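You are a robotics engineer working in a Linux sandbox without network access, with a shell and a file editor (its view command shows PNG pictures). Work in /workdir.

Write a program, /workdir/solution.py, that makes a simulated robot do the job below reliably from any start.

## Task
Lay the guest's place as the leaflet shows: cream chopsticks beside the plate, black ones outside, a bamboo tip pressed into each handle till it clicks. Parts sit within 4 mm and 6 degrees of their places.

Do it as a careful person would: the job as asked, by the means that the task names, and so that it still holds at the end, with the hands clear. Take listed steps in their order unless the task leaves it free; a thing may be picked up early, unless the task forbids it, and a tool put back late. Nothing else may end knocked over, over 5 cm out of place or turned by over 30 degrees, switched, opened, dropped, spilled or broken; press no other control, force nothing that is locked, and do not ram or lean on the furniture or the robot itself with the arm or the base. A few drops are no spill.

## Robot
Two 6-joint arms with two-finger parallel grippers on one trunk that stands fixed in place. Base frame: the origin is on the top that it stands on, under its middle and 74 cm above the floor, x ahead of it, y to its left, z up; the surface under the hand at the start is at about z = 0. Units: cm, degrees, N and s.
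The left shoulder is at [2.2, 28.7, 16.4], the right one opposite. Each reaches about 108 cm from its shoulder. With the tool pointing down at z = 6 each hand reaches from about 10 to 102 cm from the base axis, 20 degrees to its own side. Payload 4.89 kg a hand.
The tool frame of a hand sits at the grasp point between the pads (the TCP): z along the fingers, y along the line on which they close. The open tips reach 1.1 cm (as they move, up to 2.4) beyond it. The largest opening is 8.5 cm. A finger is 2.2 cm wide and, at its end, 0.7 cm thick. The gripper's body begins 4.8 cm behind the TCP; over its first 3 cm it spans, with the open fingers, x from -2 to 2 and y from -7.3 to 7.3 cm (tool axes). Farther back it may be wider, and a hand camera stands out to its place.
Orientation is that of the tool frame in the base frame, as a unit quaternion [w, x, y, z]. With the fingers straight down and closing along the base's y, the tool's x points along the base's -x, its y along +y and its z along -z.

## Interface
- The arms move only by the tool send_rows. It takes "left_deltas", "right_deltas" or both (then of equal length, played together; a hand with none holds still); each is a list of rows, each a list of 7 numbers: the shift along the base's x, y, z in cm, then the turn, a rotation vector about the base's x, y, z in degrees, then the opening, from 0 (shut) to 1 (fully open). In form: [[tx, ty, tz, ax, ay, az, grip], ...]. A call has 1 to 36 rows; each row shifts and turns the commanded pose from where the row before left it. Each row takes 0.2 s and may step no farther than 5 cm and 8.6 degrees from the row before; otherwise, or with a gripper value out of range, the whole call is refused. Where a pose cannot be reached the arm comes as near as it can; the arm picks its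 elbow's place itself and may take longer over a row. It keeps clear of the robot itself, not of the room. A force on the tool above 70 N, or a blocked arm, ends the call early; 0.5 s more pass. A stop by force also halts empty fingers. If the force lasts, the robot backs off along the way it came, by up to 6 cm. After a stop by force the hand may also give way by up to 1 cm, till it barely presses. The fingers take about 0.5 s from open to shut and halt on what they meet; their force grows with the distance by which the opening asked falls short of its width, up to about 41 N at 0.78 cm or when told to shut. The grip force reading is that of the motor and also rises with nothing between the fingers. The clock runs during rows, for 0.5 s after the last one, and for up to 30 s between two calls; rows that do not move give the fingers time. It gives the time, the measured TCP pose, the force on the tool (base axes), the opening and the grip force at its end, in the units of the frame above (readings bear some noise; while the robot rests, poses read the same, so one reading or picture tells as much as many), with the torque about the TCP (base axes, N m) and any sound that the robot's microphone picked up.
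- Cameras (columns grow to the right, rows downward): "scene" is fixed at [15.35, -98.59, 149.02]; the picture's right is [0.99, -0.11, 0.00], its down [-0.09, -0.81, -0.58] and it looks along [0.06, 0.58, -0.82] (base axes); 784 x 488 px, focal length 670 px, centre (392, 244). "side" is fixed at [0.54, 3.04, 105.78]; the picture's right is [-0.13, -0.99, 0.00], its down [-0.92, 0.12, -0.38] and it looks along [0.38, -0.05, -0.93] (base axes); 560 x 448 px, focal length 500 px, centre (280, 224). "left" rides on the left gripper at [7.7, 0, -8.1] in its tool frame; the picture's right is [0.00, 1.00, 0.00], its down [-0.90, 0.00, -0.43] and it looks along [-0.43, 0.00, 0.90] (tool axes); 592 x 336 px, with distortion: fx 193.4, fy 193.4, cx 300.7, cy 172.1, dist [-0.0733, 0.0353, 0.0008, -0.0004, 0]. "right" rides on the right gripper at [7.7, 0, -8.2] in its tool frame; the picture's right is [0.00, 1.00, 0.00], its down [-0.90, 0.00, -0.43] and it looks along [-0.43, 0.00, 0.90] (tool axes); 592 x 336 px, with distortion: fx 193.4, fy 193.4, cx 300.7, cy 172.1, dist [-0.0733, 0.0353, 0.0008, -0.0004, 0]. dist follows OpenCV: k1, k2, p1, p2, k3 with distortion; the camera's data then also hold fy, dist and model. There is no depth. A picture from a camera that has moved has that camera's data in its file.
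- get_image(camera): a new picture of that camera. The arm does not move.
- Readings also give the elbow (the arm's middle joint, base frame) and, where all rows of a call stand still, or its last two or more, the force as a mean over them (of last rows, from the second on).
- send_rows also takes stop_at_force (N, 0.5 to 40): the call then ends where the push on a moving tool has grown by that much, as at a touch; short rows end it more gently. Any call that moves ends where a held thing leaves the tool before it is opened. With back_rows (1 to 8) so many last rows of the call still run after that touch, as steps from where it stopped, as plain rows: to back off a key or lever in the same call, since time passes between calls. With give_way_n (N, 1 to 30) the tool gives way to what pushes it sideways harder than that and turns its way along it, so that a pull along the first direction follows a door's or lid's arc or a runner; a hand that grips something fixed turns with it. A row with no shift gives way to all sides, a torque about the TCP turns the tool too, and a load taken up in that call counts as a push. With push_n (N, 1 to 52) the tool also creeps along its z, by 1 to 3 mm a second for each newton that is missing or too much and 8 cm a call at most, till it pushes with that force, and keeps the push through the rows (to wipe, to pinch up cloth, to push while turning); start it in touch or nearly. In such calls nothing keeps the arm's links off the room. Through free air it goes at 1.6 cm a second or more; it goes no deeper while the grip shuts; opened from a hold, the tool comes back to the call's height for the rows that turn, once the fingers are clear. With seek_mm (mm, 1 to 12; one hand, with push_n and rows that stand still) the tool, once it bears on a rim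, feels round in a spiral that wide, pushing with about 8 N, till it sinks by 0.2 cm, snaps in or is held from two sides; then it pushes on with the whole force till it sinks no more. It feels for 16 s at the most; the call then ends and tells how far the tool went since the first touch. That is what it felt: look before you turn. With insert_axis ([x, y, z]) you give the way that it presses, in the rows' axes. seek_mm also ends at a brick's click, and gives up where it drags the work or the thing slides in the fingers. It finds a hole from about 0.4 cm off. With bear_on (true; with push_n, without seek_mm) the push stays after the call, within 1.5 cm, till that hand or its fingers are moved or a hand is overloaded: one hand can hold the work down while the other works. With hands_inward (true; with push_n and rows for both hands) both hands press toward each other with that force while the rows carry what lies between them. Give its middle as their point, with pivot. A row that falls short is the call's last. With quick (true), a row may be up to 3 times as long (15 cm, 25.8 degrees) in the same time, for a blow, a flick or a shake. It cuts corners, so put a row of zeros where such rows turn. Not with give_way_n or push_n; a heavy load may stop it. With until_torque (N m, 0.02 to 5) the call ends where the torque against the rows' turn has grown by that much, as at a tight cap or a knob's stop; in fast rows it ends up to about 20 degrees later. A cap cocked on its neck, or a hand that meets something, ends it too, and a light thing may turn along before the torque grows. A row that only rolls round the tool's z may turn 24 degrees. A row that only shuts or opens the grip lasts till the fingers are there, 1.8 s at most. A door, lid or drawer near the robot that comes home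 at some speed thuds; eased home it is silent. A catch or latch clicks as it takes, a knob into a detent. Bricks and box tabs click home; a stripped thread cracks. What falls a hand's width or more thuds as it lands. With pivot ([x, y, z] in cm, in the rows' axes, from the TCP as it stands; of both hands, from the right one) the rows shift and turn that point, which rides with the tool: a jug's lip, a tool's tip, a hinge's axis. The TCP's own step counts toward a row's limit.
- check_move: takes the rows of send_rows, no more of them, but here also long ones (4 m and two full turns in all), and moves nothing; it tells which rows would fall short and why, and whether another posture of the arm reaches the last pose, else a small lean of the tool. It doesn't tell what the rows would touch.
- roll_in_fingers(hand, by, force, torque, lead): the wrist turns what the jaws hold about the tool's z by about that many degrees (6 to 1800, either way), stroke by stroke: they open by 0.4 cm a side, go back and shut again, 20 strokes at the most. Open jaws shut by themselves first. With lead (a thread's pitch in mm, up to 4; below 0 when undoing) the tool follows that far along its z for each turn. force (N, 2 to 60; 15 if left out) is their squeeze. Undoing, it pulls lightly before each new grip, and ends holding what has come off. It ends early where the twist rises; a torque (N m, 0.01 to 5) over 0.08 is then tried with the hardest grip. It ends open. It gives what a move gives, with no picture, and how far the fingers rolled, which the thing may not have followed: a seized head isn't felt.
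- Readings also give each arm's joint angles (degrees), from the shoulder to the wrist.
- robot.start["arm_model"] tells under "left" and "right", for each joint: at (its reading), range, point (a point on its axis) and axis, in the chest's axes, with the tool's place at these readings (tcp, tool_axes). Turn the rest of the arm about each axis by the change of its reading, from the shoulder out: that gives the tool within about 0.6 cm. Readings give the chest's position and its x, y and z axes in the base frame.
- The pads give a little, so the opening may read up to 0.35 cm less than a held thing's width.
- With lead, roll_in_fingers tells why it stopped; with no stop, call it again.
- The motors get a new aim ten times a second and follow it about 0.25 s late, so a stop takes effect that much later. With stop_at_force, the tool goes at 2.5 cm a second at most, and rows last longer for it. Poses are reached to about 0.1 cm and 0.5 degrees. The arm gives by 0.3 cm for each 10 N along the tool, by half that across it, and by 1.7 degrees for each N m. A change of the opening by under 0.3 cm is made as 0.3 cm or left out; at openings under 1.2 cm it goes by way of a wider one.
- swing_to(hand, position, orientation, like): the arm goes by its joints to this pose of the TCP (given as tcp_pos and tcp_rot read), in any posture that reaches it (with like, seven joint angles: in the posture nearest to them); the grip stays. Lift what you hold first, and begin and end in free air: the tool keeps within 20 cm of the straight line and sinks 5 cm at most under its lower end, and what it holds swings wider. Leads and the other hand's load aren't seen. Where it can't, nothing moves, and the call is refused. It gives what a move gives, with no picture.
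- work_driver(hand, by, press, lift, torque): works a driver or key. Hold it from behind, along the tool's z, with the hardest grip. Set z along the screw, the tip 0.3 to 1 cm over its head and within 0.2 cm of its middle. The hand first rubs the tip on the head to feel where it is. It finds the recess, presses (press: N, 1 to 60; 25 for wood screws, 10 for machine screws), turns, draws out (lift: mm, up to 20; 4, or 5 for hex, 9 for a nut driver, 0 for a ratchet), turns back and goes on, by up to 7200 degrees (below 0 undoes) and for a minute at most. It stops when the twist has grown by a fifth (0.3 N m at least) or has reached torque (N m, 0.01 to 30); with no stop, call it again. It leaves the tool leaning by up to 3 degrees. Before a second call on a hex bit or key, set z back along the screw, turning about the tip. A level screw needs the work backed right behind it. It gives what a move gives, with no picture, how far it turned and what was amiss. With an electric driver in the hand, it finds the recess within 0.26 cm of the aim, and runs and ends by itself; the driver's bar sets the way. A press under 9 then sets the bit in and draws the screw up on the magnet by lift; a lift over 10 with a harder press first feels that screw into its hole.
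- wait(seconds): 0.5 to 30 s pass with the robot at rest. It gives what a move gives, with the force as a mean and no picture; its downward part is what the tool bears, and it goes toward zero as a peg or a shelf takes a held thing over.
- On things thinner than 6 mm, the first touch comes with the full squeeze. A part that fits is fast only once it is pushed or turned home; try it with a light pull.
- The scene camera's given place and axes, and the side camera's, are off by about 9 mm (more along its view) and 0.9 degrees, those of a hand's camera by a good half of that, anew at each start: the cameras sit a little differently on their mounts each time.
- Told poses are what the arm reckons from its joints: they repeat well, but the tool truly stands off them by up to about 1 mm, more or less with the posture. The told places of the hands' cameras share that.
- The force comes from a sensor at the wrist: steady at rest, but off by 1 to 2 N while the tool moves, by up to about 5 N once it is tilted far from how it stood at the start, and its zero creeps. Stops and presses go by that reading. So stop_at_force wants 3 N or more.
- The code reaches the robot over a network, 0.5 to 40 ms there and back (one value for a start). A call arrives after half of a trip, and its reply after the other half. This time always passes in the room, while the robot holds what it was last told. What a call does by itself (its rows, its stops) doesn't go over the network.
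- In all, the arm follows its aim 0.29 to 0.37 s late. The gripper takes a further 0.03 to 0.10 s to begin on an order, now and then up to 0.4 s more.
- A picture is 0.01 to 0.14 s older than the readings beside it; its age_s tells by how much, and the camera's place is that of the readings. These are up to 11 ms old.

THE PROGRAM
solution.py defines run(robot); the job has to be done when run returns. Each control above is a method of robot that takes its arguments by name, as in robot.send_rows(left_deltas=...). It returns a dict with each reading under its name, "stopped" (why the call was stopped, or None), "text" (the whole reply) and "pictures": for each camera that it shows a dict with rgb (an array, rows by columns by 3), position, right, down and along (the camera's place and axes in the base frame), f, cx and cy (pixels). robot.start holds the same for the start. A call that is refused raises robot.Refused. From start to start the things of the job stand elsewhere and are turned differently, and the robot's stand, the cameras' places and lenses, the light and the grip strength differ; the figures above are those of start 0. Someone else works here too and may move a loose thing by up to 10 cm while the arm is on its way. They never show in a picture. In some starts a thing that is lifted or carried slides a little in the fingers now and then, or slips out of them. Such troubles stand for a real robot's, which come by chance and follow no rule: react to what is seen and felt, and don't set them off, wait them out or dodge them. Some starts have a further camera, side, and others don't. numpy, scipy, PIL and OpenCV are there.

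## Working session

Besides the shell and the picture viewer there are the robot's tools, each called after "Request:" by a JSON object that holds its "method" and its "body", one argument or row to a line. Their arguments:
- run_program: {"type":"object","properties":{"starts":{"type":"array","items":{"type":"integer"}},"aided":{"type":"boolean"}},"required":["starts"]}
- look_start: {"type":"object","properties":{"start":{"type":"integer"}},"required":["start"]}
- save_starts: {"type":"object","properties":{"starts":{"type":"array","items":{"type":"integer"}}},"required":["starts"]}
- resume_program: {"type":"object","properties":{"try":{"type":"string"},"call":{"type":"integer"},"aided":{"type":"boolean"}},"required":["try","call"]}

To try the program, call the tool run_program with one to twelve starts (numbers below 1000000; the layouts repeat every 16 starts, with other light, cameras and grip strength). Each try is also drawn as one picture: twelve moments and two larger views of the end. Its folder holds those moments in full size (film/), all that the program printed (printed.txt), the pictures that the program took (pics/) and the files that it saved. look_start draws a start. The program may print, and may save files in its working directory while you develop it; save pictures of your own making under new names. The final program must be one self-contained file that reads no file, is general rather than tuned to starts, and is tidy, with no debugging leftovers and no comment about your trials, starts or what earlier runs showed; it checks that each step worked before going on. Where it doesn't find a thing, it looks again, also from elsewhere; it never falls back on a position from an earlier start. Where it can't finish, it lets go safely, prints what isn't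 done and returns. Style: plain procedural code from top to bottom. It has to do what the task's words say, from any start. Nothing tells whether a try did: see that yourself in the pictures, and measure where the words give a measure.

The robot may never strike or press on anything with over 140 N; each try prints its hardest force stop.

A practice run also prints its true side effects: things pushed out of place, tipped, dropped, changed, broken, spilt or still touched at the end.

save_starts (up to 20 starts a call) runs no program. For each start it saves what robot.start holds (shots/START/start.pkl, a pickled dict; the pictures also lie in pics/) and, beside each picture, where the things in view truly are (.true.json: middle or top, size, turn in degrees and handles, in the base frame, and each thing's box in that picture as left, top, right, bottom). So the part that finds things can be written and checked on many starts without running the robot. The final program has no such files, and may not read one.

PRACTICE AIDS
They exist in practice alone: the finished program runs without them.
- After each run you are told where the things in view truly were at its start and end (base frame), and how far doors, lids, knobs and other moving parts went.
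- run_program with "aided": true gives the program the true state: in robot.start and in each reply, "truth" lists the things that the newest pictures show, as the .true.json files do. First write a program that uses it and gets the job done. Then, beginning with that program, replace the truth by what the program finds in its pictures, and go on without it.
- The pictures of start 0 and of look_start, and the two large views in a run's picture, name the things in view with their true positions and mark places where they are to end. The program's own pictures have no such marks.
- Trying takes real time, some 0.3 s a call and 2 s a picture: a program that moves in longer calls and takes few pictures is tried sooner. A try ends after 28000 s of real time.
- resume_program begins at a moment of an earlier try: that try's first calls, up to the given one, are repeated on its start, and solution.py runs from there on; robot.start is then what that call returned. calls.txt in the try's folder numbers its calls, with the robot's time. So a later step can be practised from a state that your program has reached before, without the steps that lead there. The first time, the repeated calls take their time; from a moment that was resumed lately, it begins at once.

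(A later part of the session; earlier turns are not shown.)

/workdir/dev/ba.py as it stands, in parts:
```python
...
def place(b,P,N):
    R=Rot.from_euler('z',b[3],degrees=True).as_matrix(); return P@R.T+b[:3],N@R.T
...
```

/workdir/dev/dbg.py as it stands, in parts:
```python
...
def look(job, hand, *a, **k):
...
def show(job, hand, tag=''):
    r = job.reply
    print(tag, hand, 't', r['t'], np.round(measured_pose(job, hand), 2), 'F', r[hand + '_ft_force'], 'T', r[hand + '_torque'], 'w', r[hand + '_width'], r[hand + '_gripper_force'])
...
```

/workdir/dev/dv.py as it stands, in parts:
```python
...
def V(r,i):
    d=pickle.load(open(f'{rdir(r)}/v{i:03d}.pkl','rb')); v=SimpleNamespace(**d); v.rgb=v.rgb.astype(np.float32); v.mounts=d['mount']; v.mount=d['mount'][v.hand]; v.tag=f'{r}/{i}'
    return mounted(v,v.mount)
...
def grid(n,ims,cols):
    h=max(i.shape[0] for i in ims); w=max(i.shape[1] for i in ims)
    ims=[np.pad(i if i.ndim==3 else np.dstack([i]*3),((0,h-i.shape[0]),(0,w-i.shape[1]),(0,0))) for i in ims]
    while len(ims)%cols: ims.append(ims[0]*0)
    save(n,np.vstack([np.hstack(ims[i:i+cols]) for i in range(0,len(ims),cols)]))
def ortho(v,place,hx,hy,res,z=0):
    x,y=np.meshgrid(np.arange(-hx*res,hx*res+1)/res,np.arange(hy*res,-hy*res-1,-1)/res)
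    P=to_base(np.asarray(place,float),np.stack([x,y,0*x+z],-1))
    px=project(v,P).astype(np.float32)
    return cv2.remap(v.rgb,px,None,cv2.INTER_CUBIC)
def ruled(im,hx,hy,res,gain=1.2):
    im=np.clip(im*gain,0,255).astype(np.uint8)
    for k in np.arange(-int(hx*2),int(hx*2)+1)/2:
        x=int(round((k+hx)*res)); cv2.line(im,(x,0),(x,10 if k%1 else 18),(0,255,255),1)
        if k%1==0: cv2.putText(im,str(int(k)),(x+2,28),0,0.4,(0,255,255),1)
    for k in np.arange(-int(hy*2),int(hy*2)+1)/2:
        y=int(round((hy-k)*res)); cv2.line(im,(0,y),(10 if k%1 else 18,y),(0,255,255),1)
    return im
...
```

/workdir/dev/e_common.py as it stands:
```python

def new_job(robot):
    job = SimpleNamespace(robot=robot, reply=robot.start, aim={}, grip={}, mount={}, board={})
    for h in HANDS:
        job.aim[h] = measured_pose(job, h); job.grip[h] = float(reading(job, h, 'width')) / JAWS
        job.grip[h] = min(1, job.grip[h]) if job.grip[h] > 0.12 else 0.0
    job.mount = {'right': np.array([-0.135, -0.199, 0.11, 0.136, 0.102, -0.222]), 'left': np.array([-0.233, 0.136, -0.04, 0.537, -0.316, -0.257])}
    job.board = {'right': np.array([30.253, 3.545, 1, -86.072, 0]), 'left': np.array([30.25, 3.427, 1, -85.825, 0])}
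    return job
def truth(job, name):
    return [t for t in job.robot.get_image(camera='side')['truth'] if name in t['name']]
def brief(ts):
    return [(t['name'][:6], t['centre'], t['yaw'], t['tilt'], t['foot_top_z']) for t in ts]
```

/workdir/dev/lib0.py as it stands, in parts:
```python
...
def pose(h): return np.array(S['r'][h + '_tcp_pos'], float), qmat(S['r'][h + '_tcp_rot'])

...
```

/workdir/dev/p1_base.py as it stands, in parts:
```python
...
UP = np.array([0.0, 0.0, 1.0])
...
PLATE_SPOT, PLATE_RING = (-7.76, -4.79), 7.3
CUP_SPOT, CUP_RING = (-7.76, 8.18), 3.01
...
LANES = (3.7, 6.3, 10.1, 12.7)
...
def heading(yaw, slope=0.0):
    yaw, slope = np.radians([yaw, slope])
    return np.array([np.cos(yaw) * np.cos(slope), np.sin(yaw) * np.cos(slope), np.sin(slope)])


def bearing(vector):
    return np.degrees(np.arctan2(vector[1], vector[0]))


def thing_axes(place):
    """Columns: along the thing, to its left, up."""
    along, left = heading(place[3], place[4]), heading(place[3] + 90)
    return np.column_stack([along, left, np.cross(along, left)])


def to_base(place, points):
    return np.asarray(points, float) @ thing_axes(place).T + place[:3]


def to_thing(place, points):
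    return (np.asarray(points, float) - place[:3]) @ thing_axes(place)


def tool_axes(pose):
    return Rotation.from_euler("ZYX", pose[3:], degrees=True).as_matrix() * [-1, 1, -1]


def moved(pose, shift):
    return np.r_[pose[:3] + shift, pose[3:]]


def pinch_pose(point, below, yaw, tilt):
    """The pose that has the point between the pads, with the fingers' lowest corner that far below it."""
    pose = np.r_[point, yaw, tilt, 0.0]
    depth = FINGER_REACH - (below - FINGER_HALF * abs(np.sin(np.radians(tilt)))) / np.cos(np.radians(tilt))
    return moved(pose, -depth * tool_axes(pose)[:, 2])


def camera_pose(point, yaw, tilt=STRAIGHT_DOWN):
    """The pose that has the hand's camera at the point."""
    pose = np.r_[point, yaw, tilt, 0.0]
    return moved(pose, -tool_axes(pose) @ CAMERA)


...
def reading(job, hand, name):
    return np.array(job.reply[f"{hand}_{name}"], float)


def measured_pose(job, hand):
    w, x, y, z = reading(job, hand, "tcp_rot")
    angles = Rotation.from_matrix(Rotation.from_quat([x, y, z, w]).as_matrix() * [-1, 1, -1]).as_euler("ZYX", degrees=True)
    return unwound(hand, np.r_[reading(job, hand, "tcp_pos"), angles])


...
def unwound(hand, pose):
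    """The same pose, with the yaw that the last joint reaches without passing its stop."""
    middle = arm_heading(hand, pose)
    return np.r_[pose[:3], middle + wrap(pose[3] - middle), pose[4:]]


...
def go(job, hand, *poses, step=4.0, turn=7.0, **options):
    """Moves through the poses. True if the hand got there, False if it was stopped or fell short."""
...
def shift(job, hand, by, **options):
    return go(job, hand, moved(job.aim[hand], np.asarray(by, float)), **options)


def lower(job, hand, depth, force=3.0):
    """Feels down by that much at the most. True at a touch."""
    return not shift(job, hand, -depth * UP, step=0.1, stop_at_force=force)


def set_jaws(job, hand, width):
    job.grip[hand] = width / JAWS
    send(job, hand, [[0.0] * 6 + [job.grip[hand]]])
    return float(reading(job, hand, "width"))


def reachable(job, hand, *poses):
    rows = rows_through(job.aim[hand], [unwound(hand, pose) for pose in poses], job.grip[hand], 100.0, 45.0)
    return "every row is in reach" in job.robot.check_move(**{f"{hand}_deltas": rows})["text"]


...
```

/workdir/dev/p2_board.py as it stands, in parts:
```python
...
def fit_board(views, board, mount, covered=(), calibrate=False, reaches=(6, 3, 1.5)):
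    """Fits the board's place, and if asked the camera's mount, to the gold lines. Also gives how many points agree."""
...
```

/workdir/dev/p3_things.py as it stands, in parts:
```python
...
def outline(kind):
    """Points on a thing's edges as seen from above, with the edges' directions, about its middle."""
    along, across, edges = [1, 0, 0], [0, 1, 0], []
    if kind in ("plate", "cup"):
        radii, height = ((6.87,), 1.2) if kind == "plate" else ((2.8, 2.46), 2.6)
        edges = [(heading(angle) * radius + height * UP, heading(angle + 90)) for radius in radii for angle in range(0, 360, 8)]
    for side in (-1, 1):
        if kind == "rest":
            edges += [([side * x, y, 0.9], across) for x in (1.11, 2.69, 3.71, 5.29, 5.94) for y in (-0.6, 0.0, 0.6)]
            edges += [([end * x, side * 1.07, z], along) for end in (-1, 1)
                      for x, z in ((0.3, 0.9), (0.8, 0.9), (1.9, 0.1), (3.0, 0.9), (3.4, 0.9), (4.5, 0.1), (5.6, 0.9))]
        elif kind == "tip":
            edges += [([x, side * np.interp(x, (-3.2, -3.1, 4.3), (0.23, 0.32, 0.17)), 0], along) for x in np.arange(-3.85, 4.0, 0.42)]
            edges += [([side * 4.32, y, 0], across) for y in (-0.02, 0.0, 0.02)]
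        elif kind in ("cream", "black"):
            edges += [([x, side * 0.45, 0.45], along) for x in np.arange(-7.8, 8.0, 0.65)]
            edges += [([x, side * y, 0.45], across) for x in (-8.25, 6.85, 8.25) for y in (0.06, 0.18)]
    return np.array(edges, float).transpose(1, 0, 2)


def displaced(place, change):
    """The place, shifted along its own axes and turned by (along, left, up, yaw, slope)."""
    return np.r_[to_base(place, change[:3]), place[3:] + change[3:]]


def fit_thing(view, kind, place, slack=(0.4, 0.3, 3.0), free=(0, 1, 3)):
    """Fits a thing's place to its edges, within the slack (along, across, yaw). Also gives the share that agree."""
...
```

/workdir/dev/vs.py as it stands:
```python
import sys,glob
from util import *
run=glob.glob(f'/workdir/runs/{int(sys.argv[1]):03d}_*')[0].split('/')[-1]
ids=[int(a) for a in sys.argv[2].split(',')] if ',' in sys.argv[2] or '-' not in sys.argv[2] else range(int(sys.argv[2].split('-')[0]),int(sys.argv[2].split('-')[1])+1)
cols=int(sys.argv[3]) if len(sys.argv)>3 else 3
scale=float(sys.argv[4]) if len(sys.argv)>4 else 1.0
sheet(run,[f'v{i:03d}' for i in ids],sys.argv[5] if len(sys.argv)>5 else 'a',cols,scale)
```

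View /workdir/view/a.png

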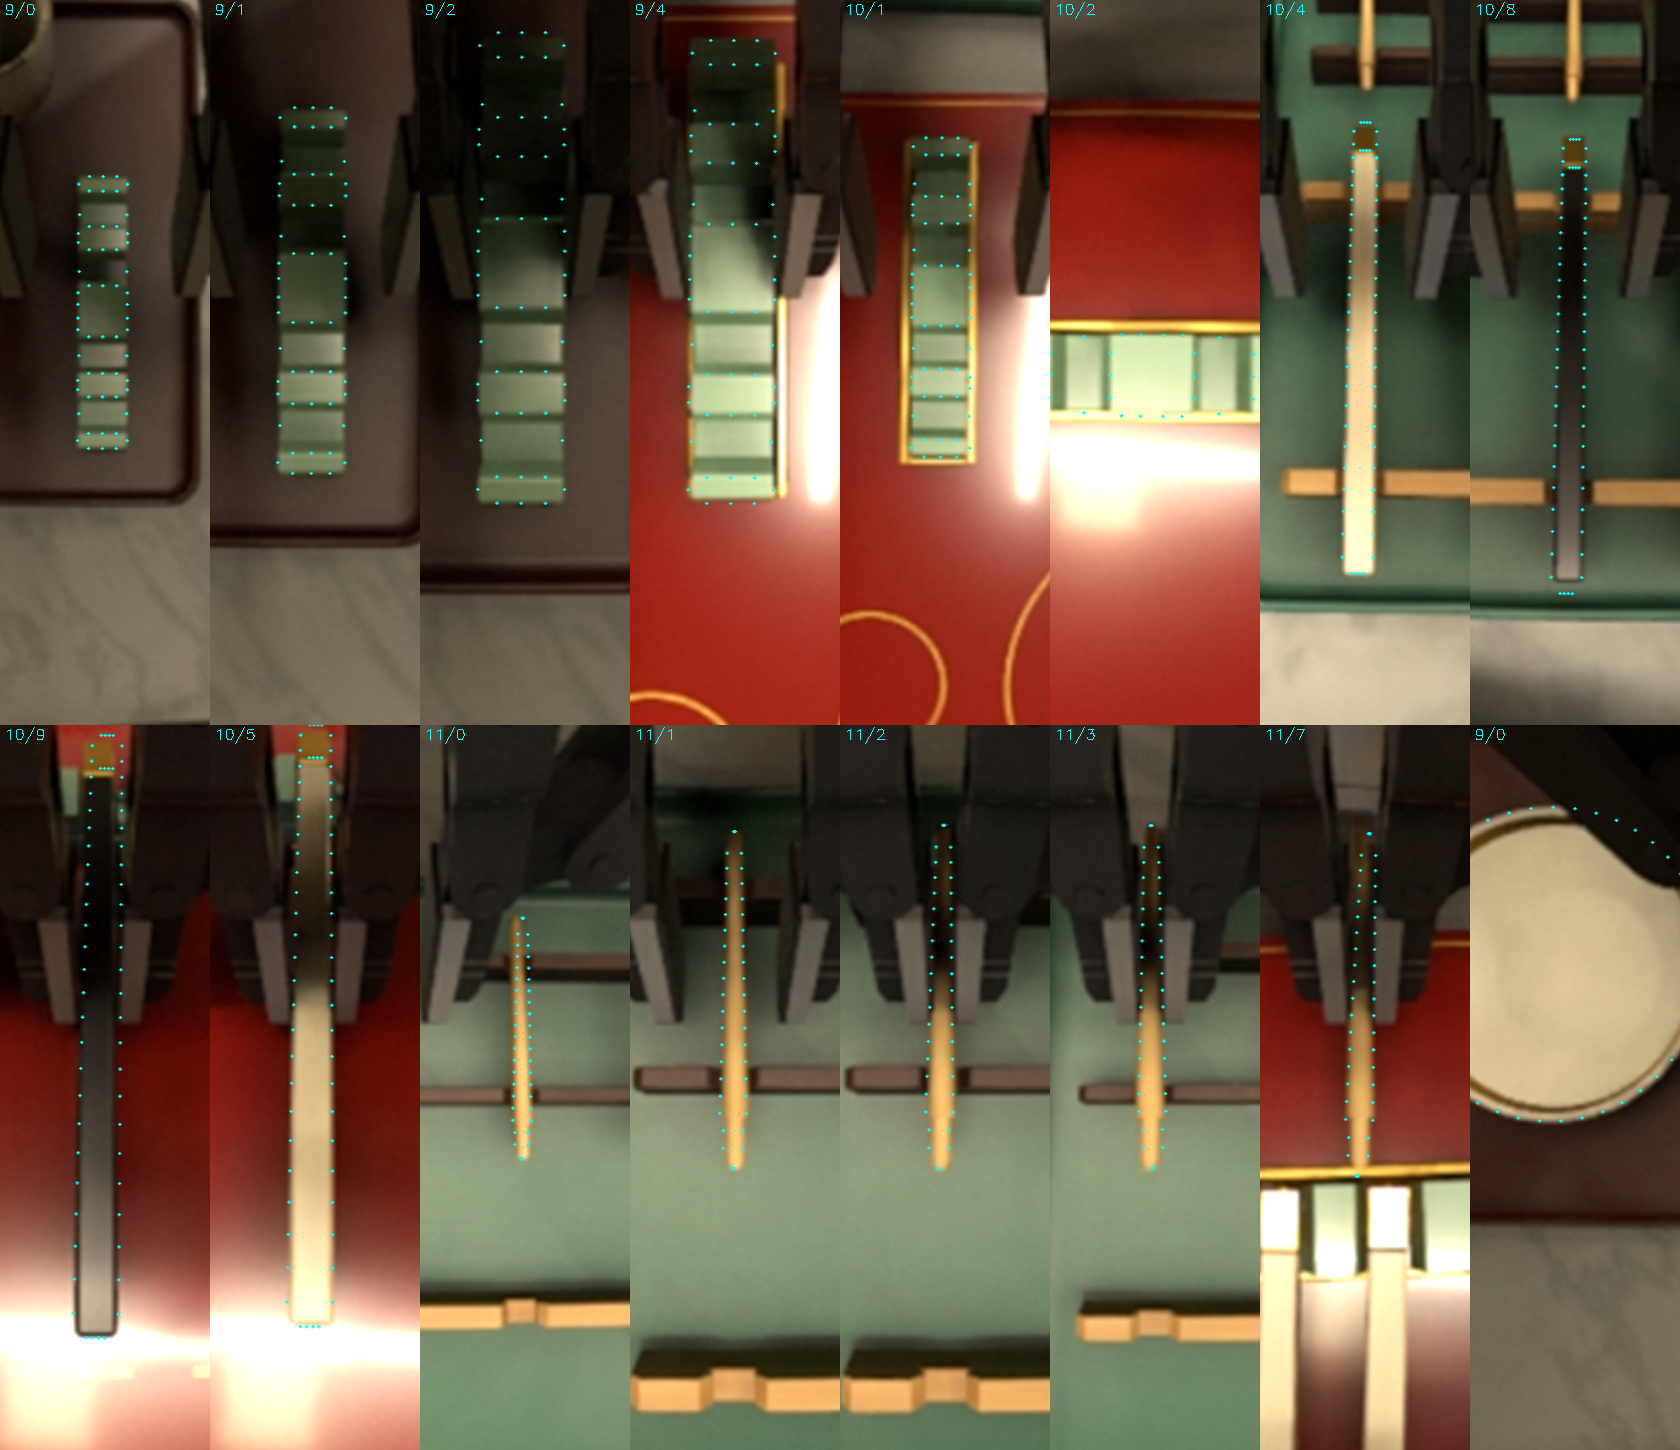

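Request:
{"method": "resume_program", "body": {
  "try": "009_start0",
  "call": 2,
  "aided": true
}}

```text
start 0: the program ran to its end; ended at 87 s after 54 calls; force stops 0; side effects: none; picture: runs/012_start0/film.png
truly, at the start (base frame, cm): lacquer place board middle [30.2, 3.4, 0.7], turned -86.0 degrees; chopstick rest middle [26.2, 43.2, 1.4], turned -93.0 degrees; bone plate middle [43.0, 39.0, 1.7], turned -93.0 degrees; handleless cup middle [30.4, 32.0, 3.1], turned -93.0 degrees; cream chopstick handle middle [25.9, -22.2, 2.2], turned -87.0 degrees; cream chopstick handle middle [26.2, -27.2, 2.2], turned -87.0 degrees; black chopstick handle middle [26.4, -32.2, 2.2], turned -87.0 degrees; black chopstick handle middle [26.7, -37.2, 2.2], turned -87.0 degrees; bamboo tip middle [41.0, -21.5, 2.0], turned -87.0 degrees; bamboo tip middle [41.3, -26.5, 2.0], turned -87.0 degrees; bamboo tip middle [41.5, -31.4, 2.0], turned -87.0 degrees; bamboo tip middle [41.8, -36.5, 2.0], turned -87.0 degrees; place setting leaflet middle [58.6, 3.5, 13.3], turned -90.0 degrees; china tray middle [37.0, 39.4, 0.7], turned -93.0 degrees; chopstick tray middle [32.2, -29.4, 1.1], turned -87.0 degrees
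truly, at the end (base frame, cm): lacquer place board middle [30.2, 3.4, 0.7], turned -86.0 degrees; chopstick rest middle [26.2, 43.2, 1.4], turned -93.0 degrees; bone plate middle [43.0, 39.0, 1.7], turned -93.0 degrees; handleless cup middle [30.4, 32.0, 3.1], turned -93.0 degrees; cream chopstick handle middle [25.9, -22.2, 2.2], turned -87.0 degrees; cream chopstick handle middle [26.2, -27.2, 2.2], turned -87.0 degrees; black chopstick handle middle [26.4, -32.2, 2.2], turned -87.0 degrees; black chopstick handle middle [26.7, -37.2, 2.2], turned -87.0 degrees; bamboo tip middle [41.0, -21.5, 2.0], turned -87.0 degrees; bamboo tip middle [41.3, -26.5, 2.0], turned -87.0 degrees; bamboo tip middle [41.5, -31.4, 2.0], turned -87.0 degrees; bamboo tip middle [41.8, -36.5, 2.0], turned -87.0 degrees; place setting leaflet middle [58.6, 3.5, 13.3], turned -90.0 degrees; chopstick tray middle [32.2, -29.4, 1.1], turned -87.0 degrees; hot pot leaflet middle [62.9, -12.0, 89.3], turned -90.0 degrees; china tray middle [37.0, 39.4, 0.7], turned -93.0 degrees
0
[[-0.03 -0.04  0.03  0.21  0.16  0.19]
 [ 0.07 -0.02  0.03 -0.38 -0.41  0.15]
 [-0.03  0.   -0.07  0.1   0.16 -0.33]
 [ 0.05  0.01  0.03  0.41  0.24  0.32]
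 [ 0.05  0.    0.01  0.39  0.16  0.23]]
0
[[-0.02  0.06 -0.    0.06  0.09 -0.29]
 [ 0.09  0.02 -0.01  0.28 -0.04  0.33]
 [-0.04 -0.06 -0.02 -0.49  0.15 -0.16]
 [-0.03  0.04 -0.04  0.08  0.17 -0.2 ]
 [ 0.    0.04  0.05  0.08  0.17 -0.2 ]]
0
[[-0.03  0.04  0.   -0.14  0.16 -0.19]
 [-0.05  0.04 -0.01  0.05  0.06  0.26]
 [ 0.1  -0.05  0.01 -0.03 -0.25 -0.09]
 [-0.03 -0.02  0.02 -0.03 -0.25 -0.09]
 [-0.05 -0.03 -0.04 -0.03 -0.25 -0.09]]
1
[[ 0.04  0.05 -0.    0.24  0.16 -0.06]
 [ 0.   -0.01 -0.03  0.15 -0.17 -0.08]
 [-0.08  0.04  0.03 -0.42  0.16 -0.04]
 [ 0.01  0.01  0.01  0.15 -0.33 -0.08]
 [ 0.01  0.04  0.01  0.15 -0.33 -0.08]]
1
[[-0.02 -0.01 -0.01  0.09 -0.03  0.06]
 [ 0.06 -0.04 -0.01  0.17  0.08  0.  ]
 [-0.05  0.04  0.01  0.17  0.08  0.  ]
 [ 0.02  0.02 -0.01 -0.43 -0.02 -0.05]
 [ 0.02 -0.   -0.03 -0.26 -0.02 -0.02]]
1
[[ 0.06 -0.01  0.04  0.33 -0.13 -0.05]
 [-0.    0.   -0.02 -0.19 -0.13 -0.17]
 [-0.    0.   -0.01 -0.19 -0.13 -0.17]
 [-0.03 -0.03 -0.01  0.04  0.25  0.49]
 [-0.04  0.01 -0.04  0.04  0.25  0.49]]
2
[[ 0.03  0.04 -0.01  0.13 -0.09 -0.15]
 [ 0.04  0.01  0.01  0.01 -0.01  0.08]
 [-0.02  0.01 -0.01  0.3   0.24  0.23]
 [ 0.03  0.01 -0.05 -0.4  -0.09 -0.26]
 [ 0.05  0.04 -0.02 -0.4  -0.09 -0.26]]
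2
[[-0.03  0.01 -0.06  0.05 -0.11 -0.07]
 [ 0.02  0.04  0.02  0.4   0.19  0.36]
 [-0.01  0.03 -0.03 -0.24 -0.05  0.12]
 [-0.04 -0.04  0.03  0.17 -0.02  0.04]
 [-0.03 -0.06  0.01  0.17 -0.02  0.04]]
2
[[ 0.05  0.03  0.02 -0.12 -0.17  0.11]
 [ 0.   -0.04 -0.03  0.26  0.08 -0.05]
 [-0.04  0.02  0.03 -0.02  0.08  0.22]
 [ 0.01 -0.02 -0.01 -0.2  -0.17 -0.24]
 [-0.01 -0.02  0.02 -0.2  -0.17 -0.24]]
```

```bash
cd /workdir; cat runs/012_start0/printed.txt | head -30
```

```text
0
[[-0.03 -0.04  0.03  0.21  0.16  0.19]
 [ 0.07 -0.02  0.03 -0.38 -0.41  0.15]
 [-0.03  0.   -0.07  0.1   0.16 -0.33]
 [ 0.05  0.01  0.03  0.41  0.24  0.32]
 [ 0.05  0.    0.01  0.39  0.16  0.23]]
0
[[-0.02  0.06 -0.    0.06  0.09 -0.29]
 [ 0.09  0.02 -0.01  0.28 -0.04  0.33]
 [-0.04 -0.06 -0.02 -0.49  0.15 -0.16]
 [-0.03  0.04 -0.04  0.08  0.17 -0.2 ]
 [ 0.    0.04  0.05  0.08  0.17 -0.2 ]]
0
[[-0.03  0.04  0.   -0.14  0.16 -0.19]
 [-0.05  0.04 -0.01  0.05  0.06  0.26]
 [ 0.1  -0.05  0.01 -0.03 -0.25 -0.09]
 [-0.03 -0.02  0.02 -0.03 -0.25 -0.09]
 [-0.05 -0.03 -0.04 -0.03 -0.25 -0.09]]
1
[[ 0.04  0.05 -0.    0.24  0.16 -0.06]
 [ 0.   -0.01 -0.03  0.15 -0.17 -0.08]
 [-0.08  0.04  0.03 -0.42  0.16 -0.04]
 [ 0.01  0.01  0.01  0.15 -0.33 -0.08]
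 [ 0.01  0.04  0.01  0.15 -0.33 -0.08]]
1
[[-0.02 -0.01 -0.01  0.09 -0.03  0.06]
 [ 0.06 -0.04 -0.01  0.17  0.08  0.  ]
 [-0.05  0.04  0.01  0.17  0.08  0.  ]
 [ 0.02  0.02 -0.01 -0.43 -0.02 -0.05]
 [ 0.02 -0.   -0.03 -0.26 -0.02 -0.02]]
```

```bash
cd /workdir/dev; python3 - <<'EOF'
s=open('p1_base.py').read()
s=s.replace('''def moved(pose, shift):''','''def pose_of(position, axes):
    return np.r_[position, Rotation.from_matrix(axes * [-1, 1, -1]).as_euler("ZYX", degrees=True)]


def carried(pose, start, end):
    """The hand pose that brings a thing, held at that pose, from one place to another."""
    return pose_of(to_base(end, to_thing(start, pose[:3])), thing_axes(end) @ thing_axes(start).T @ tool_axes(pose))


def riding(place, start, end):
    """Where a held thing is once the hand has gone from one pose to another."""
    turn = tool_axes(end) @ tool_axes(start).T
    along = turn @ thing_axes(place)[:, 0]
    return np.r_[end[:3] + turn @ (place[:3] - start[:3]), bearing(along), np.degrees(np.arcsin(along[2]))]


def moved(pose, shift):''')
s=s.replace('''    angles = Rotation.from_matrix(Rotation.from_quat([x, y, z, w]).as_matrix() * [-1, 1, -1]).as_euler("ZYX", degrees=True)
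    return unwound(hand, np.r_[reading(job, hand, "tcp_pos"), angles])''','''    return unwound(hand, pose_of(reading(job, hand, "tcp_pos"), Rotation.from_quat([x, y, z, w]).as_matrix()))''')
open('p1_base.py','w').write(s)
s=open('p3_things.py').read()
s=s.replace("(0.23, 0.32, 0.17)","(0.215, 0.29, 0.16)")
open('p3_things.py','w').write(s)
EOF
cat > e11.py <<'EOF'
SL = 4.1
def see_board(job, h, v):
    b, m, n = fit_board([v], job.board[h], job.mount[h], covered=('rest', 'handle'), reaches=(8, 4, 2, 1.5)); job.board[h] = b
    print('board', h, b, n); return b
def lane(b, k, v=-2.27): return np.r_[to_base(b, [LANES[k], v, 0.45 + 8.25 * 0.0715]), b[3] + 90, SL]
def run(robot):
    job = new_job(robot)
    job.board = {'right': np.array([29.92, 3.34, 1, -86.26, 0]), 'left': np.array([29.92, 3.22, 1, -86.0, 0])}
    T, H = 'right', 'left'
    shift(job, T, [0, 0, 4])
    for k, c in enumerate(([41.1, -21.3, 2.0], [41.4, -26.3, 2.0])):
        set_jaws(job, T, 2.4); set_jaws(job, H, 1.8)
        tip = np.r_[c, 2.5, 0]
        g = pinch_pose(to_base(tip, [0.35, 0, 0]), 1.05, 3, 20)
        go(job, T, moved(g, [0, 0, 4])); tip, s = fit_thing(look(job, T), 'tip', tip); print('tip', tip, s)
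        g = pinch_pose(to_base(tip, [0.35, 0, 0]), 1.05, tip[3], 20)
        go(job, T, g, step=1); print(fit_thing(look(job, T), 'tip', tip))
        set_jaws(job, T, 0); show(job, T, 'grip'); g = measured_pose(job, T)
        shift(job, T, [0, 0, 4], step=1); held = riding(tip, g, measured_pose(job, T)); print(held, fit_thing(look(job, T), 'tip', held, (0.3, 0.1, 0), (0, 1)))
        hd = lane(job.board[H], k, -1.7)
        hp = pinch_pose(to_base(hd, [-2.5, 0, 0]), 0.65, hd[3], -8)
        go(job, H, moved(hp, [0, 0, 5])); v = look(job, H); see_board(job, H, v); hd, s = fit_thing(v, 'cream', hd); print('handle', hd, s, to_thing(job.board[H], hd[:3]))
        hp = pinch_pose(to_base(hd, [-2.5, 0, 0]), 0.65, hd[3], -8)
        go(job, H, hp, step=1); show(job, H, 'pre')
        set_jaws(job, H, 0); show(job, H, 'grip')
        hd = lane(job.board[T], k, -1.7)
        tp = carried(g, tip, displaced(hd, np.array([8.25 + 4.33, 0, 0, 0, 0])))
        axis = heading(hd[3], SL)
        go(job, T, moved(tp, 1.2 * axis + 4 * UP)); go(job, T, moved(tp, 1.2 * axis), step=1); v = look(job, T); see_board(job, T, v)
        hd, s = fit_thing(v, 'cream', hd); print('handle', hd, s, to_thing(job.board[T], hd[:3]))
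        held = riding(tip, g, measured_pose(job, T)); now, s = fit_thing(v, 'tip', held, (0.3, 0.1, 0), (0, 1)); print('held', held, now, s)
        tp = carried(measured_pose(job, T), now, displaced(hd, np.array([8.25 + 4.33, 0, 0, 0, 0]))); axis = heading(hd[3], SL)
        go(job, T, moved(tp, 0.3 * axis)); look(job, T); look(job, H)
        job.reply = robot.wait(seconds=0.5); show(job, T, 'zero'); show(job, H, 'zero'); h0 = measured_pose(job, H)
        if k == 1:
            for f in (6, 20, 30):
                print(shift(job, T, -2.0 * axis, step=0.1, stop_at_force=f)); show(job, T, 'push'); show(job, H, 'hold'); print(round((measured_pose(job, T)[:3] - tp[:3]) @ -axis, 2))
                if 'click' in job.reply['text']: break
        else:
          for j in range(26):
            shift(job, T, -0.12 * axis); heard = 'click' in job.reply['text']; job.reply = robot.wait(seconds=0.5)
            f = reading(job, T, 'ft_force'); fh = reading(job, H, 'ft_force')
            print(j, round((measured_pose(job, T)[:3] - tp[:3]) @ -axis, 2), round((measured_pose(job, H)[:3] - h0[:3]) @ -axis, 2), f, fh, reading(job, T, 'width'), reading(job, T, 'torque'))
            if f @ axis > 28: break
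        look(job, T)
        for j in range(10):
            shift(job, T, 0.15 * axis); job.reply = robot.wait(seconds=0.5)
            f = reading(job, T, 'ft_force'); print('back', round((measured_pose(job, T)[:3] - tp[:3]) @ -axis, 2), f)
            if f @ axis < -3: break
        set_jaws(job, T, 1.6); look(job, T); shift(job, T, [0, 0, 5], step=1); set_jaws(job, H, 1.8); shift(job, H, [0, 0, 5], step=1); look(job, T)
        print(brief(truth(job, 'tip'))[k], brief(truth(job, 'cream')), brief(truth(job, 'board')))
EOF
cat p1_base.py p2_board.py p3_things.py dbg.py e_common.py e11.py > ../solution.py
```

```text
(no output)
```

Request:
{"method": "resume_program", "body": {
  "try": "010_start0",
  "call": 82,
  "aided": true
}}

```text
start 0: the program ran to its end; ended at 282 s after 156 calls; force stops 0; side effects: none; picture: runs/013_start0/film.png
truly, at the start (base frame, cm): lacquer place board middle [30.2, 3.4, 0.7], turned -86.0 degrees; chopstick rest middle [26.2, 43.2, 1.4], turned -93.0 degrees; bone plate middle [43.0, 39.0, 1.7], turned -93.0 degrees; handleless cup middle [30.4, 32.0, 3.1], turned -93.0 degrees; cream chopstick handle middle [25.9, -22.2, 2.2], turned -87.0 degrees; cream chopstick handle middle [26.2, -27.2, 2.2], turned -87.0 degrees; black chopstick handle middle [26.4, -32.2, 2.2], turned -87.0 degrees; black chopstick handle middle [26.7, -37.2, 2.2], turned -87.0 degrees; bamboo tip middle [41.0, -21.5, 2.0], turned -87.0 degrees; bamboo tip middle [41.3, -26.5, 2.0], turned -87.0 degrees; bamboo tip middle [41.5, -31.4, 2.0], turned -87.0 degrees; bamboo tip middle [41.8, -36.5, 2.0], turned -87.0 degrees; place setting leaflet middle [58.6, 3.5, 13.3], turned -90.0 degrees; china tray middle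 [37.0, 39.4, 0.7], turned -93.0 degrees; chopstick tray middle [32.2, -29.4, 1.1], turned -87.0 degrees
truly, at the end (base frame, cm): lacquer place board middle [29.8, 3.3, 0.7], turned -86.0 degrees; chopstick rest middle [35.9, -4.6, 1.9], turned -86.0 degrees; bone plate middle [43.0, 39.0, 1.7], turned -93.0 degrees; handleless cup middle [30.4, 32.0, 3.1], turned -93.0 degrees; cream chopstick handle middle [28.4, -0.3, 2.0], turned -88.0 degrees; cream chopstick handle middle [28.2, -3.0, 2.0], turned -87.0 degrees; black chopstick handle middle [28.7, -6.6, 2.0], turned -89.0 degrees; black chopstick handle middle [28.9, -9.4, 2.0], turned -87.0 degrees; bamboo tip middle [39.5, 0.0, 2.8], turned -87.0 degrees; bamboo tip middle [39.3, -2.5, 2.8], turned -86.0 degrees; bamboo tip middle [41.5, -31.4, 2.0], turned -87.0 degrees; bamboo tip middle [41.7, -36.5, 2.0], turned -87.0 degrees; place setting leaflet middle [58.6, 3.5, 13.3], turned -90.0 degrees; chopstick tray middle [32.2, -29.4, 1.1], turned -87.0 degrees; china tray middle [37.0, 39.4, 0.7], turned -93.0 degrees
18181818182
  [v011 right ]
(array([ 41.42, -26.34,   2.  ,   2.65,   0.  ]), 0.6363636363636364)
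grip right t 232.4 [ 42.27 -26.3    3.48   3.02  20.17  -0.05] F [0.0, -0.2, 1.2] T [-0.1, -0.03, 0.01] w 0.53 37.6
  [v012 right ]
[ 41.33 -26.36   6.01   3.02   0.11] (array([ 41.38, -26.23,   6.01,   3.02,   0.11]), 0.5945945945945946)
  [v013 left ]
board left [ 29.84   3.26   1.   -85.98   0.  ] 170
handle [28.45 -3.02  2.03  3.13  4.1 ] 0.9354838709677419 [ 6.17 -1.82  1.03]
pre left t 237.1 [25.69 -3.26  3.82  2.97 -7.92  0.25] F [-0.2, -0.4, 0.5] T [0.07, -0.01, -0.01] w 1.75 0.0
grip left t 238.2 [25.69 -3.17  3.85  2.85 -7.92  0.26] F [-0.3, -0.4, -0.2] T [0.06, -0.05, -0.02] w 0.92 41.0
  [v014 right ]
board right [ 29.97   3.4    1.   -86.3    0.  ] 91
handle [28.6  -2.88  2.04  3.21  4.1 ] 0.7307692307692307 [ 6.18 -1.78  1.04]
held [42.36 -2.03  2.97  3.89  4.17] [42.35 -1.94  2.97  3.89  4.17] 0.6470588235294118
  [v015 right ]
  [v016 left ]
zero right t 243.9 [42.24 -2.14  4.41  3.31 15.99 -0.35] F [0.3, 0.5, 0.1] T [-0.04, 0.06, 0.01] w 0.53 37.5
zero left t 243.9 [25.69 -3.17  3.85  2.98 -7.92  0.14] F [-0.1, 0.1, -0.4] T [0.04, -0.04, 0.04] w 0.89 41.1
  >> 246.6 right stopped in row 11 (right hand): touch
False
push right t 246.6 [41.7  -2.2   4.41  3.31 15.77 -0.35] F [0.8, 0.2, 0.6] T [-0.01, 0.05, -0.01] w 0.53 38.1
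hold left t 246.6 [25.56 -3.18  3.83  2.85 -7.92  0.26] F [-1.0, 0.1, -0.3] T [-0.01, -0.07, -0.02] w 0.89 41.1
0.25
  >> 251.5 right heard: snap
True
push right t 251.5 [40.11 -2.41  4.22  3.05 15.54 -0.51] F [10.1, 1.6, -1.7] T [-0.02, -0.1, -0.04] w 0.53 37.5
hold left t 251.5 [25.29 -3.19  3.85  2.86 -7.92  0.15] F [-9.3, -0.2, 1.7] T [-0.06, -0.05, -0.03] w 0.89 41.0
1.86
False
push right t 256.4 [39.09 -2.51  4.28  2.85 14.49 -0.33] F [32.0, 1.8, 1.9] T [0.1, -0.46, -0.04] w 0.53 38.2
hold left t 256.4 [24.64 -3.18  3.8   2.51 -7.11  0.19] F [-30.0, -2.9, 2.8] T [0.1, 0.2, -0.05] w 0.89 40.9
2.88
  [v017 right ]
back 2.87 [29.1  2.7  0. ]
back 2.83 [27.   2.7  0.6]
back 2.74 [24.3  1.7  1.7]
back 2.68 [21.3  2.   2.4]
back 2.64 [19.9  1.4  2.7]
back 2.57 [18.2  0.9  2.9]
back 2.47 [16.4  1.1  1. ]
back 2.4 [14.6  1.5  1.7]
back 2.31 [12.3  1.8  2.2]
back 2.25 [10.6  1.5  2.7]
  [v018 right ]
  [v019 right ]
('bamboo', [39.3, -2.5, 2.8], -86.0, 86, [2.1, 3.5]) [('cream ', [28.4, -0.3, 2.0], -88.0, 86, [1.0, 3.1]), ('cream ', [28.2, -3.0, 2.0], -87.0, 86, [1.0, 3.0])] [('lacque', [29.8, 3.3, 0.7], -86.0, 0, [0.0, 1.4])]
```

```bash
cd /workdir; cut -c1-260 runs/013_start0/printed.txt | grep -v '^  \[v' | head -70; cd dev; python3 vs.py 13 3-8 3 1.0
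```

```text
tip [ 41.11 -21.4    2.     3.19   0.  ] 0.9318181818181818
(array([ 41.12, -21.37,   2.  ,   2.87,   0.  ]), 0.7727272727272727)
grip right t 136.3 [ 41.97 -21.35   3.55   3.1   20.06  -0.27] F [-0.4, 0.3, 0.5] T [-0.02, -0.04, 0.0] w 0.53 38.2
[ 41.13 -21.35   6.04   3.19  -0.  ] (array([ 41.1 , -21.3 ,   6.04,   3.19,  -0.  ]), 0.65625)
board left [ 29.85   3.23   1.   -85.96   0.  ] 188
handle [28.35 -0.22  2.03  1.67  4.1 ] 0.8064516129032258 [ 3.34 -1.75  1.03]
pre left t 142.9 [25.56 -0.33  3.84  1.71 -7.91  0.11] F [0.4, -0.6, 0.4] T [0.08, 0.06, 0.02] w 1.85 0.1
grip left t 144.0 [25.56 -0.32  3.83  1.83 -7.91  0.1 ] F [0.7, -0.4, 0.4] T [0.09, 0.09, 0.05] w 0.92 40.9
board right [ 29.94   3.42   1.   -86.34   0.  ] 91
handle [28.5  -0.1   2.04  1.67  4.1 ] 0.7307692307692307 [ 3.42 -1.66  1.04]
held [42.12  0.49  2.99  3.9   4.07] [41.78  0.53  2.97  3.9   4.07] 0.7096774193548387
zero right t 149.5 [42.43  0.25  4.61  1.67 15.99 -0.46] F [0.4, -0.2, 0.7] T [0.04, 0.04, -0.01] w 0.53 37.4
zero left t 149.5 [25.56 -0.32  3.83  1.83 -7.91  0.1 ] F [0.7, -0.5, 0.1] T [0.1, 0.09, 0.06] w 0.92 40.6
0 -0.22 0.0 [ 0.2 -0.1  0.3] [ 0.6 -0.3  0.2] 0.53 [ 0.02  0.04 -0.01]
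1 -0.04 0.0 [-0.2  0.7  0.8] [ 0.5 -0.3  0.1] 0.53 [-0.07 -0.04  0.  ]
2 0.07 0.0 [0.1 0.  0. ] [ 0.7 -0.4  0.3] 0.53 [ 0.02  0.04 -0.02]
3 0.16 0.0 [0.9 0.1 0.1] [ 0.6 -0.4  0.1] 0.53 [ 0.01  0.14 -0.01]
4 0.31 0.02 [ 2.1 -0.4  0.2] [-1.   0.1  0.2] 0.53 [0.01 0.13 0.  ]
5 0.39 0.03 [ 2.5 -0.1  0.4] [-1.6 -0.1  0.1] 0.53 [-0.05  0.06  0.02]
6 0.5 0.06 [ 4.1 -0.1 -0.1] [-3.2 -0.2  0.4] 0.53 [-0.08  0.03  0.03]
7 0.68 0.03 [ 3.  -0.1 -0.1] [-2.8  0.2  0.3] 0.53 [-0.08 -0.01  0.06]
8 0.73 0.04 [3.9 0.  0.4] [-3.3  0.   0.2] 0.53 [-0.07  0.01  0.04]
9 0.82 0.09 [ 4.7 -0.7  0.1] [-4.6  0.2  0.6] 0.53 [ 0.01 -0.11  0.01]
10 0.88 0.12 [ 5.6 -0.6  0.2] [-5.7  0.1  1.1] 0.53 [-0.02 -0.17  0.03]
11 1.0 0.16 [ 7.6 -1.  -1. ] [-7.2  0.2  1. ] 0.53 [ 0.   -0.11  0.03]
12 1.03 0.19 [ 8.2 -0.7 -1.4] [-8.   0.3  1.4] 0.53 [-0.06 -0.17  0.06]
13 1.08 0.21 [ 9.1 -0.6 -0.9] [-8.6  0.5  1.3] 0.53 [-0.12 -0.18  0.1 ]
14 1.19 0.25 [ 9.7 -0.2 -0.5] [-9.8  0.4  1.2] 0.53 [-0.02 -0.18  0.03]
  >> 179.5 right heard: snap
15 1.47 0.11 [ 6.  -1.7 -1.7] [-5.6  0.5  0.3] 0.53 [ 0.04 -0.06  0.06]
16 1.53 0.14 [ 6.8 -2.  -2.5] [-6.7  0.4  1. ] 0.53 [ 0.02 -0.17  0.07]
17 1.57 0.17 [ 7.5 -2.3 -1.3] [-7.6  0.4  0.7] 0.49 [ 0.04 -0.14  0.07]
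18 1.67 0.25 [10.2 -1.6 -1.3] [-9.6  0.7  1.4] 0.49 [-0.06 -0.14  0.1 ]
19 1.8 0.23 [ 8.8 -1.6 -0.8] [-9.   0.6  0.7] 0.49 [-0.08 -0.07  0.1 ]
20 1.86 0.28 [10.6 -2.1 -1.1] [-10.5   0.8   1. ] 0.49 [ 0.03 -0.18  0.06]
21 1.92 0.31 [12.8 -1.5 -0.7] [-12.1   0.7   1.2] 0.49 [-0.07 -0.21  0.09]
22 2.01 0.4 [14.8 -1.5 -1.2] [-14.3   0.1   1.5] 0.49 [ 0.03 -0.25  0.04]
23 2.06 0.44 [16.5 -1.9 -1.5] [-15.6   0.2   1.5] 0.49 [ 0.   -0.28  0.08]
24 2.14 0.47 [18.3 -0.6 -1.5] [-17.9   0.    1.9] 0.49 [ 0.07 -0.38  0.01]
25 2.16 0.5 [19.4 -1.7 -1.7] [-18.7   0.5   1.9] 0.49 [ 0.02 -0.38  0.06]
back 2.14 [18.8 -2.6 -1.6]
back 2.03 [14.6 -1.6 -1. ]
back 1.97 [13.3 -1.6 -0.8]
back 1.92 [11.4 -1.8  0.1]
back 1.82 [ 8.6 -1.3  0.6]
back 1.79 [ 7.1 -1.4  0.8]
back 1.68 [ 5.4 -0.7  0.4]
back 1.61 [ 3.3 -0.9 -0.2]
back 1.48 [-1.4 -1.1  0.8]
back 1.44 [-2.7 -1.   0.8]
('bamboo', [39.5, 0.1, 2.8], -87.0, 86, [2.1, 3.5]) [('cream ', [28.3, -0.2, 2.1], -88.0, 86, [1.0, 3.1]), ('cream ', [28.4, -3.0, 2.0], -87.0, 86, [1.0, 3.0])] [('lacque', [29.8, 3.3, 0.7], -86.0, 0, [0.0, 1.4])]
tip [ 41.35 -26.38   2.     3.02   0.  ] 0.8181818181818182
(array([ 41.42, -26.34,   2.  ,   2.65,   0.  ]), 0.6363636363636364)
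grip right t 232.4 [ 42.27 -26.3    3.48   3.02  20.17  -0.05] F [0.0, -0.2, 1.2] T [-0.1, -0.03, 0.01] w 0.53 37.6
[ 41.33 -26.36   6.01   3.02   0.11] (array([ 41.38, -26.23,   6.01,   3.02,   0.11]), 0.5945945945945946)
board left [ 29.84   3.26   1.   -85.98   0.  ] 170
handle [28.45 -3.02  2.03  3.13  4.1 ] 0.9354838709677419 [ 6.17 -1.82  1.03]
pre left t 237.1 [25.69 -3.26  3.82  2.97 -7.92  0.25] F [-0.2, -0.4, 0.5] T [0.07, -0.01, -0.01] w 1.75 0.0
grip left t 238.2 [25.69 -3.17  3.85  2.85 -7.92  0.26] F [-0.3, -0.4, -0.2] T [0.06, -0.05, -0.02] w 0.92 41.0
board right [ 29.97   3.4    1.   -86.3    0.  ] 91
handle [28.6  -2.88  2.04  3.21  4.1 ] 0.7307692307692307 [ 6.18 -1.78  1.04]
held [42.36 -2.03  2.97  3.89  4.17] [42.35 -1.94  2.97  3.89  4.17] 0.6470588235294118
zero right t 243.9 [42.24 -2.14  4.41  3.31 15.99 -0.35] F [0.3, 0.5, 0.1] T [-0.04, 0.06, 0.01] w 0.53 37.5
zero left t 243.9 [25.69 -3.17  3.85  2.98 -7.92  0.14] F [-0.1, 0.1, -0.4] T [0.04, -0.04, 0.04] w 0.89 41.1
  >> 246.6 right stopped in row 11 (right hand): touch
False
push right t 246.6 [41.7  -2.2   4.41  3.31 15.77 -0.35] F [0.8, 0.2, 0.6] T [-0.01, 0.05, -0.01] w 0.53 38.1
hold left t 246.6 [25.56 -3.18  3.83  2.85 -7.92  0.26] F [-1.0, 0.1, -0.3] T [-0.01, -0.07, -0.02] w 0.89 41.1
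0.25
  >> 251.5 right heard: snap
```

View /workdir/view/a.png

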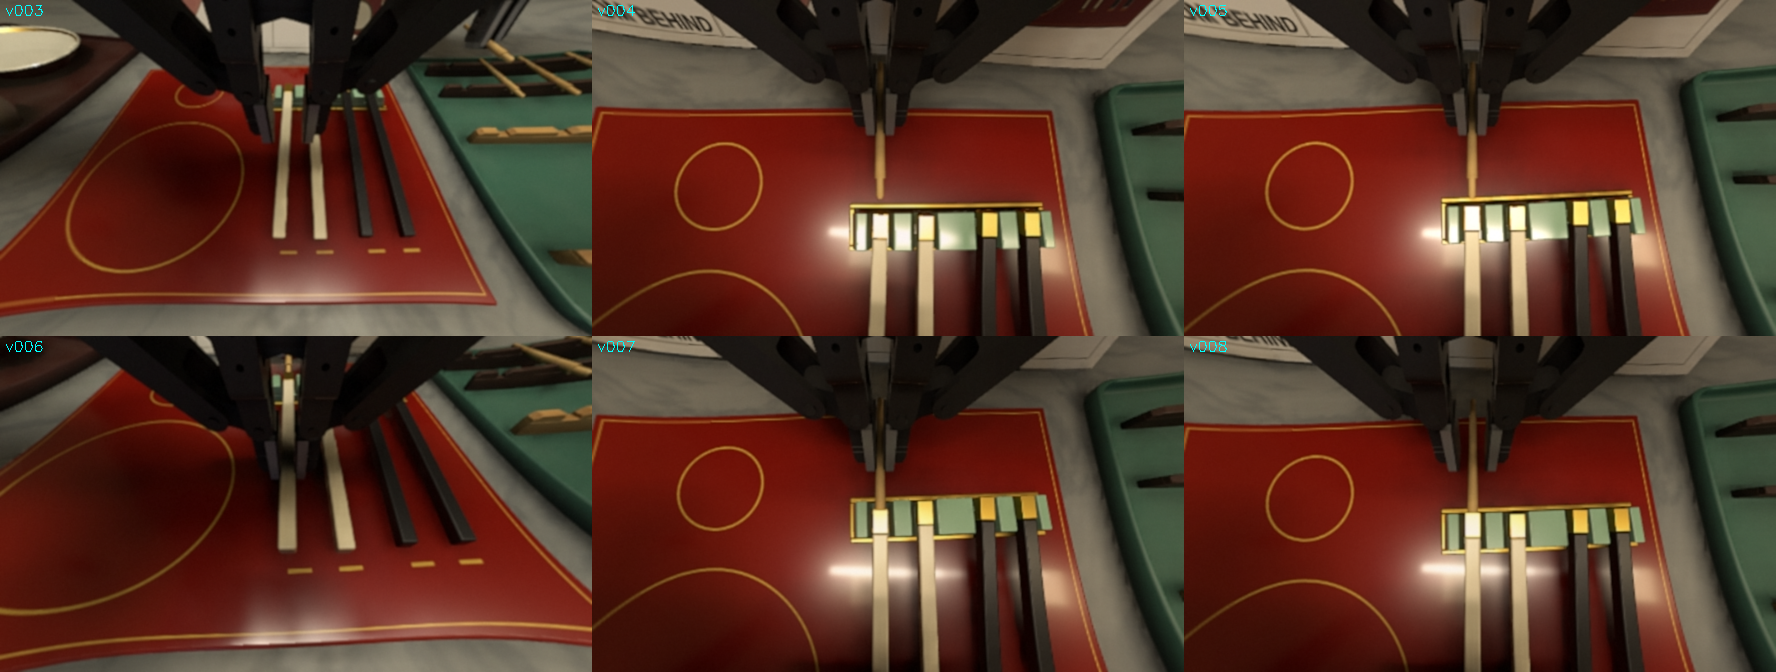

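```bash
cd /workdir/dev; python3 - <<'EOF'
from dv import *
R=70; ims=[]
for i,p in ((9,[28.5,-0.13,2.04,1.9,4.1]),(19,[28.5,-0.13,2.04,1.9,4.1]),(19,[28.3,-2.9,2.04,3.2,4.1])):
    v=V(13,i); p,s=fit_thing(v,'cream',np.array(p)); t=displaced(p,np.array([11.25,0,0,0,0])); t,s2=fit_thing(v,'tip',t); print(p,s,t,s2,to_thing(p,t[:3]))
    ims.append(ruled(ortho(v,displaced(p,np.array([8.25,0,0,0,0])),10,1.2,R),10,1.2,R))
    ims.append(ruled(ortho(v,displaced(p,np.array([8.25,0,0.45,0,0])),10,1.2,R),10,1.2,R))
grid('a',ims,1)
EOF
cat > e12.py <<'EOF'
def rim_pose(centre, out, elev, side=1, depth=1.5):
    """out: bearing from the plate's middle to the hand"""
    rim = centre + 6.9 * heading(out) + 1.0 * UP
    pose = np.r_[rim - depth * heading(out, 29), out + 90 * side, 0, side * (90 - elev)]
    if tool_axes(pose)[:, 2] @ heading(out) > 0: pose[5] *= -1
    return moved(pose, -2.4 * tool_axes(pose)[:, 2])
def run(robot):
    job = new_job(robot); h = 'left'
    b = np.array([29.85, 3.25, 1, -85.97, 0])
    go(job, 'right', moved(job.aim['right'], [0, 0, 8]), [30, -62, 30, 0, 0, 0]); shift(job, h, [0, 0, 8]); set_jaws(job, h, 8.5)
    cup = np.array([30.4, 31.9, 3.1, 0, 0])
    go(job, h, camera_pose(cup[:3] + [2, 0, 20], -45)); cup, s = fit_thing(look(job, h), 'cup', cup, (0.4, 0.4, 0), (0, 1)); print(cup, s)
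    for yaw, tilt in ((0, 0), (-45, 0), (-45, 15)):
        g = np.r_[cup[:3] + [0, 0, 1.2], yaw, tilt, 0]
        if reachable(job, h, moved(g, 6 * UP), g): break
    print(g); go(job, h, moved(g, 6 * UP)); look(job, h); go(job, h, g, step=1); show(job, h, 'pre'); set_jaws(job, h, 0); show(job, h, 'grip'); look(job, h)
    shift(job, h, 6 * UP, step=1); look(job, h); print(brief(truth(job, 'cup')))
    p = np.r_[to_base(b, [*CUP_SPOT, 2.6 + 1.2]), 0, g[4], 0]
    go(job, h, moved(p, 6 * UP), moved(p, 0.6 * UP), step=2); look(job, h); lower(job, h, 1.2); show(job, h, 'down'); print(p)
    set_jaws(job, h, 8.5); shift(job, h, 9 * UP, step=2); look(job, h); print(brief(truth(job, 'cup')))
    plate = np.array([43, 39, 1.7, 0, 0])
    go(job, h, camera_pose(plate[:3] + [1, 0, 22], 0)); plate, s = fit_thing(look(job, h), 'plate', plate, (0.4, 0.4, 0), (0, 1)); print(plate, s)
    set_jaws(job, h, 1.8)
    for out in range(-180, 180, 30):
        for side in (1, -1):
            g = rim_pose(plate[:3], out, 36, side); p = rim_pose(to_base(b, [*PLATE_SPOT, 1.2]), out, 36, side)
            print(out, side, reachable(job, h, moved(g, 10 * UP), g), reachable(job, h, moved(p, 10 * UP), p), end=' | ')
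        print()
EOF
cat p1_base.py p2_board.py p3_things.py dbg.py e_common.py e12.py > ../solution.py; tail -1 ../runs/013_start0/calls.txt
```

```text
[28.42 -0.12  2.03  1.77  4.1 ] 0.6818181818181818 [39.62  0.19  2.84  1.56  4.1 ] 0.8636363636363636 [11.23 -0.04  0.  ]
[28.58 -0.22  2.05  1.54  4.1 ] 0.7291666666666666 [39.7   0.32  2.84  7.43  4.1 ] 0.8666666666666667 [11.16  0.24  0.  ]
[28.35 -2.92  2.04  2.61  4.1 ] 0.5869565217391305 [39.47 -2.39  2.84  2.3   4.1 ] 0.7954545454545454 [11.17  0.03  0.  ]
238 281.9 s get_image
```

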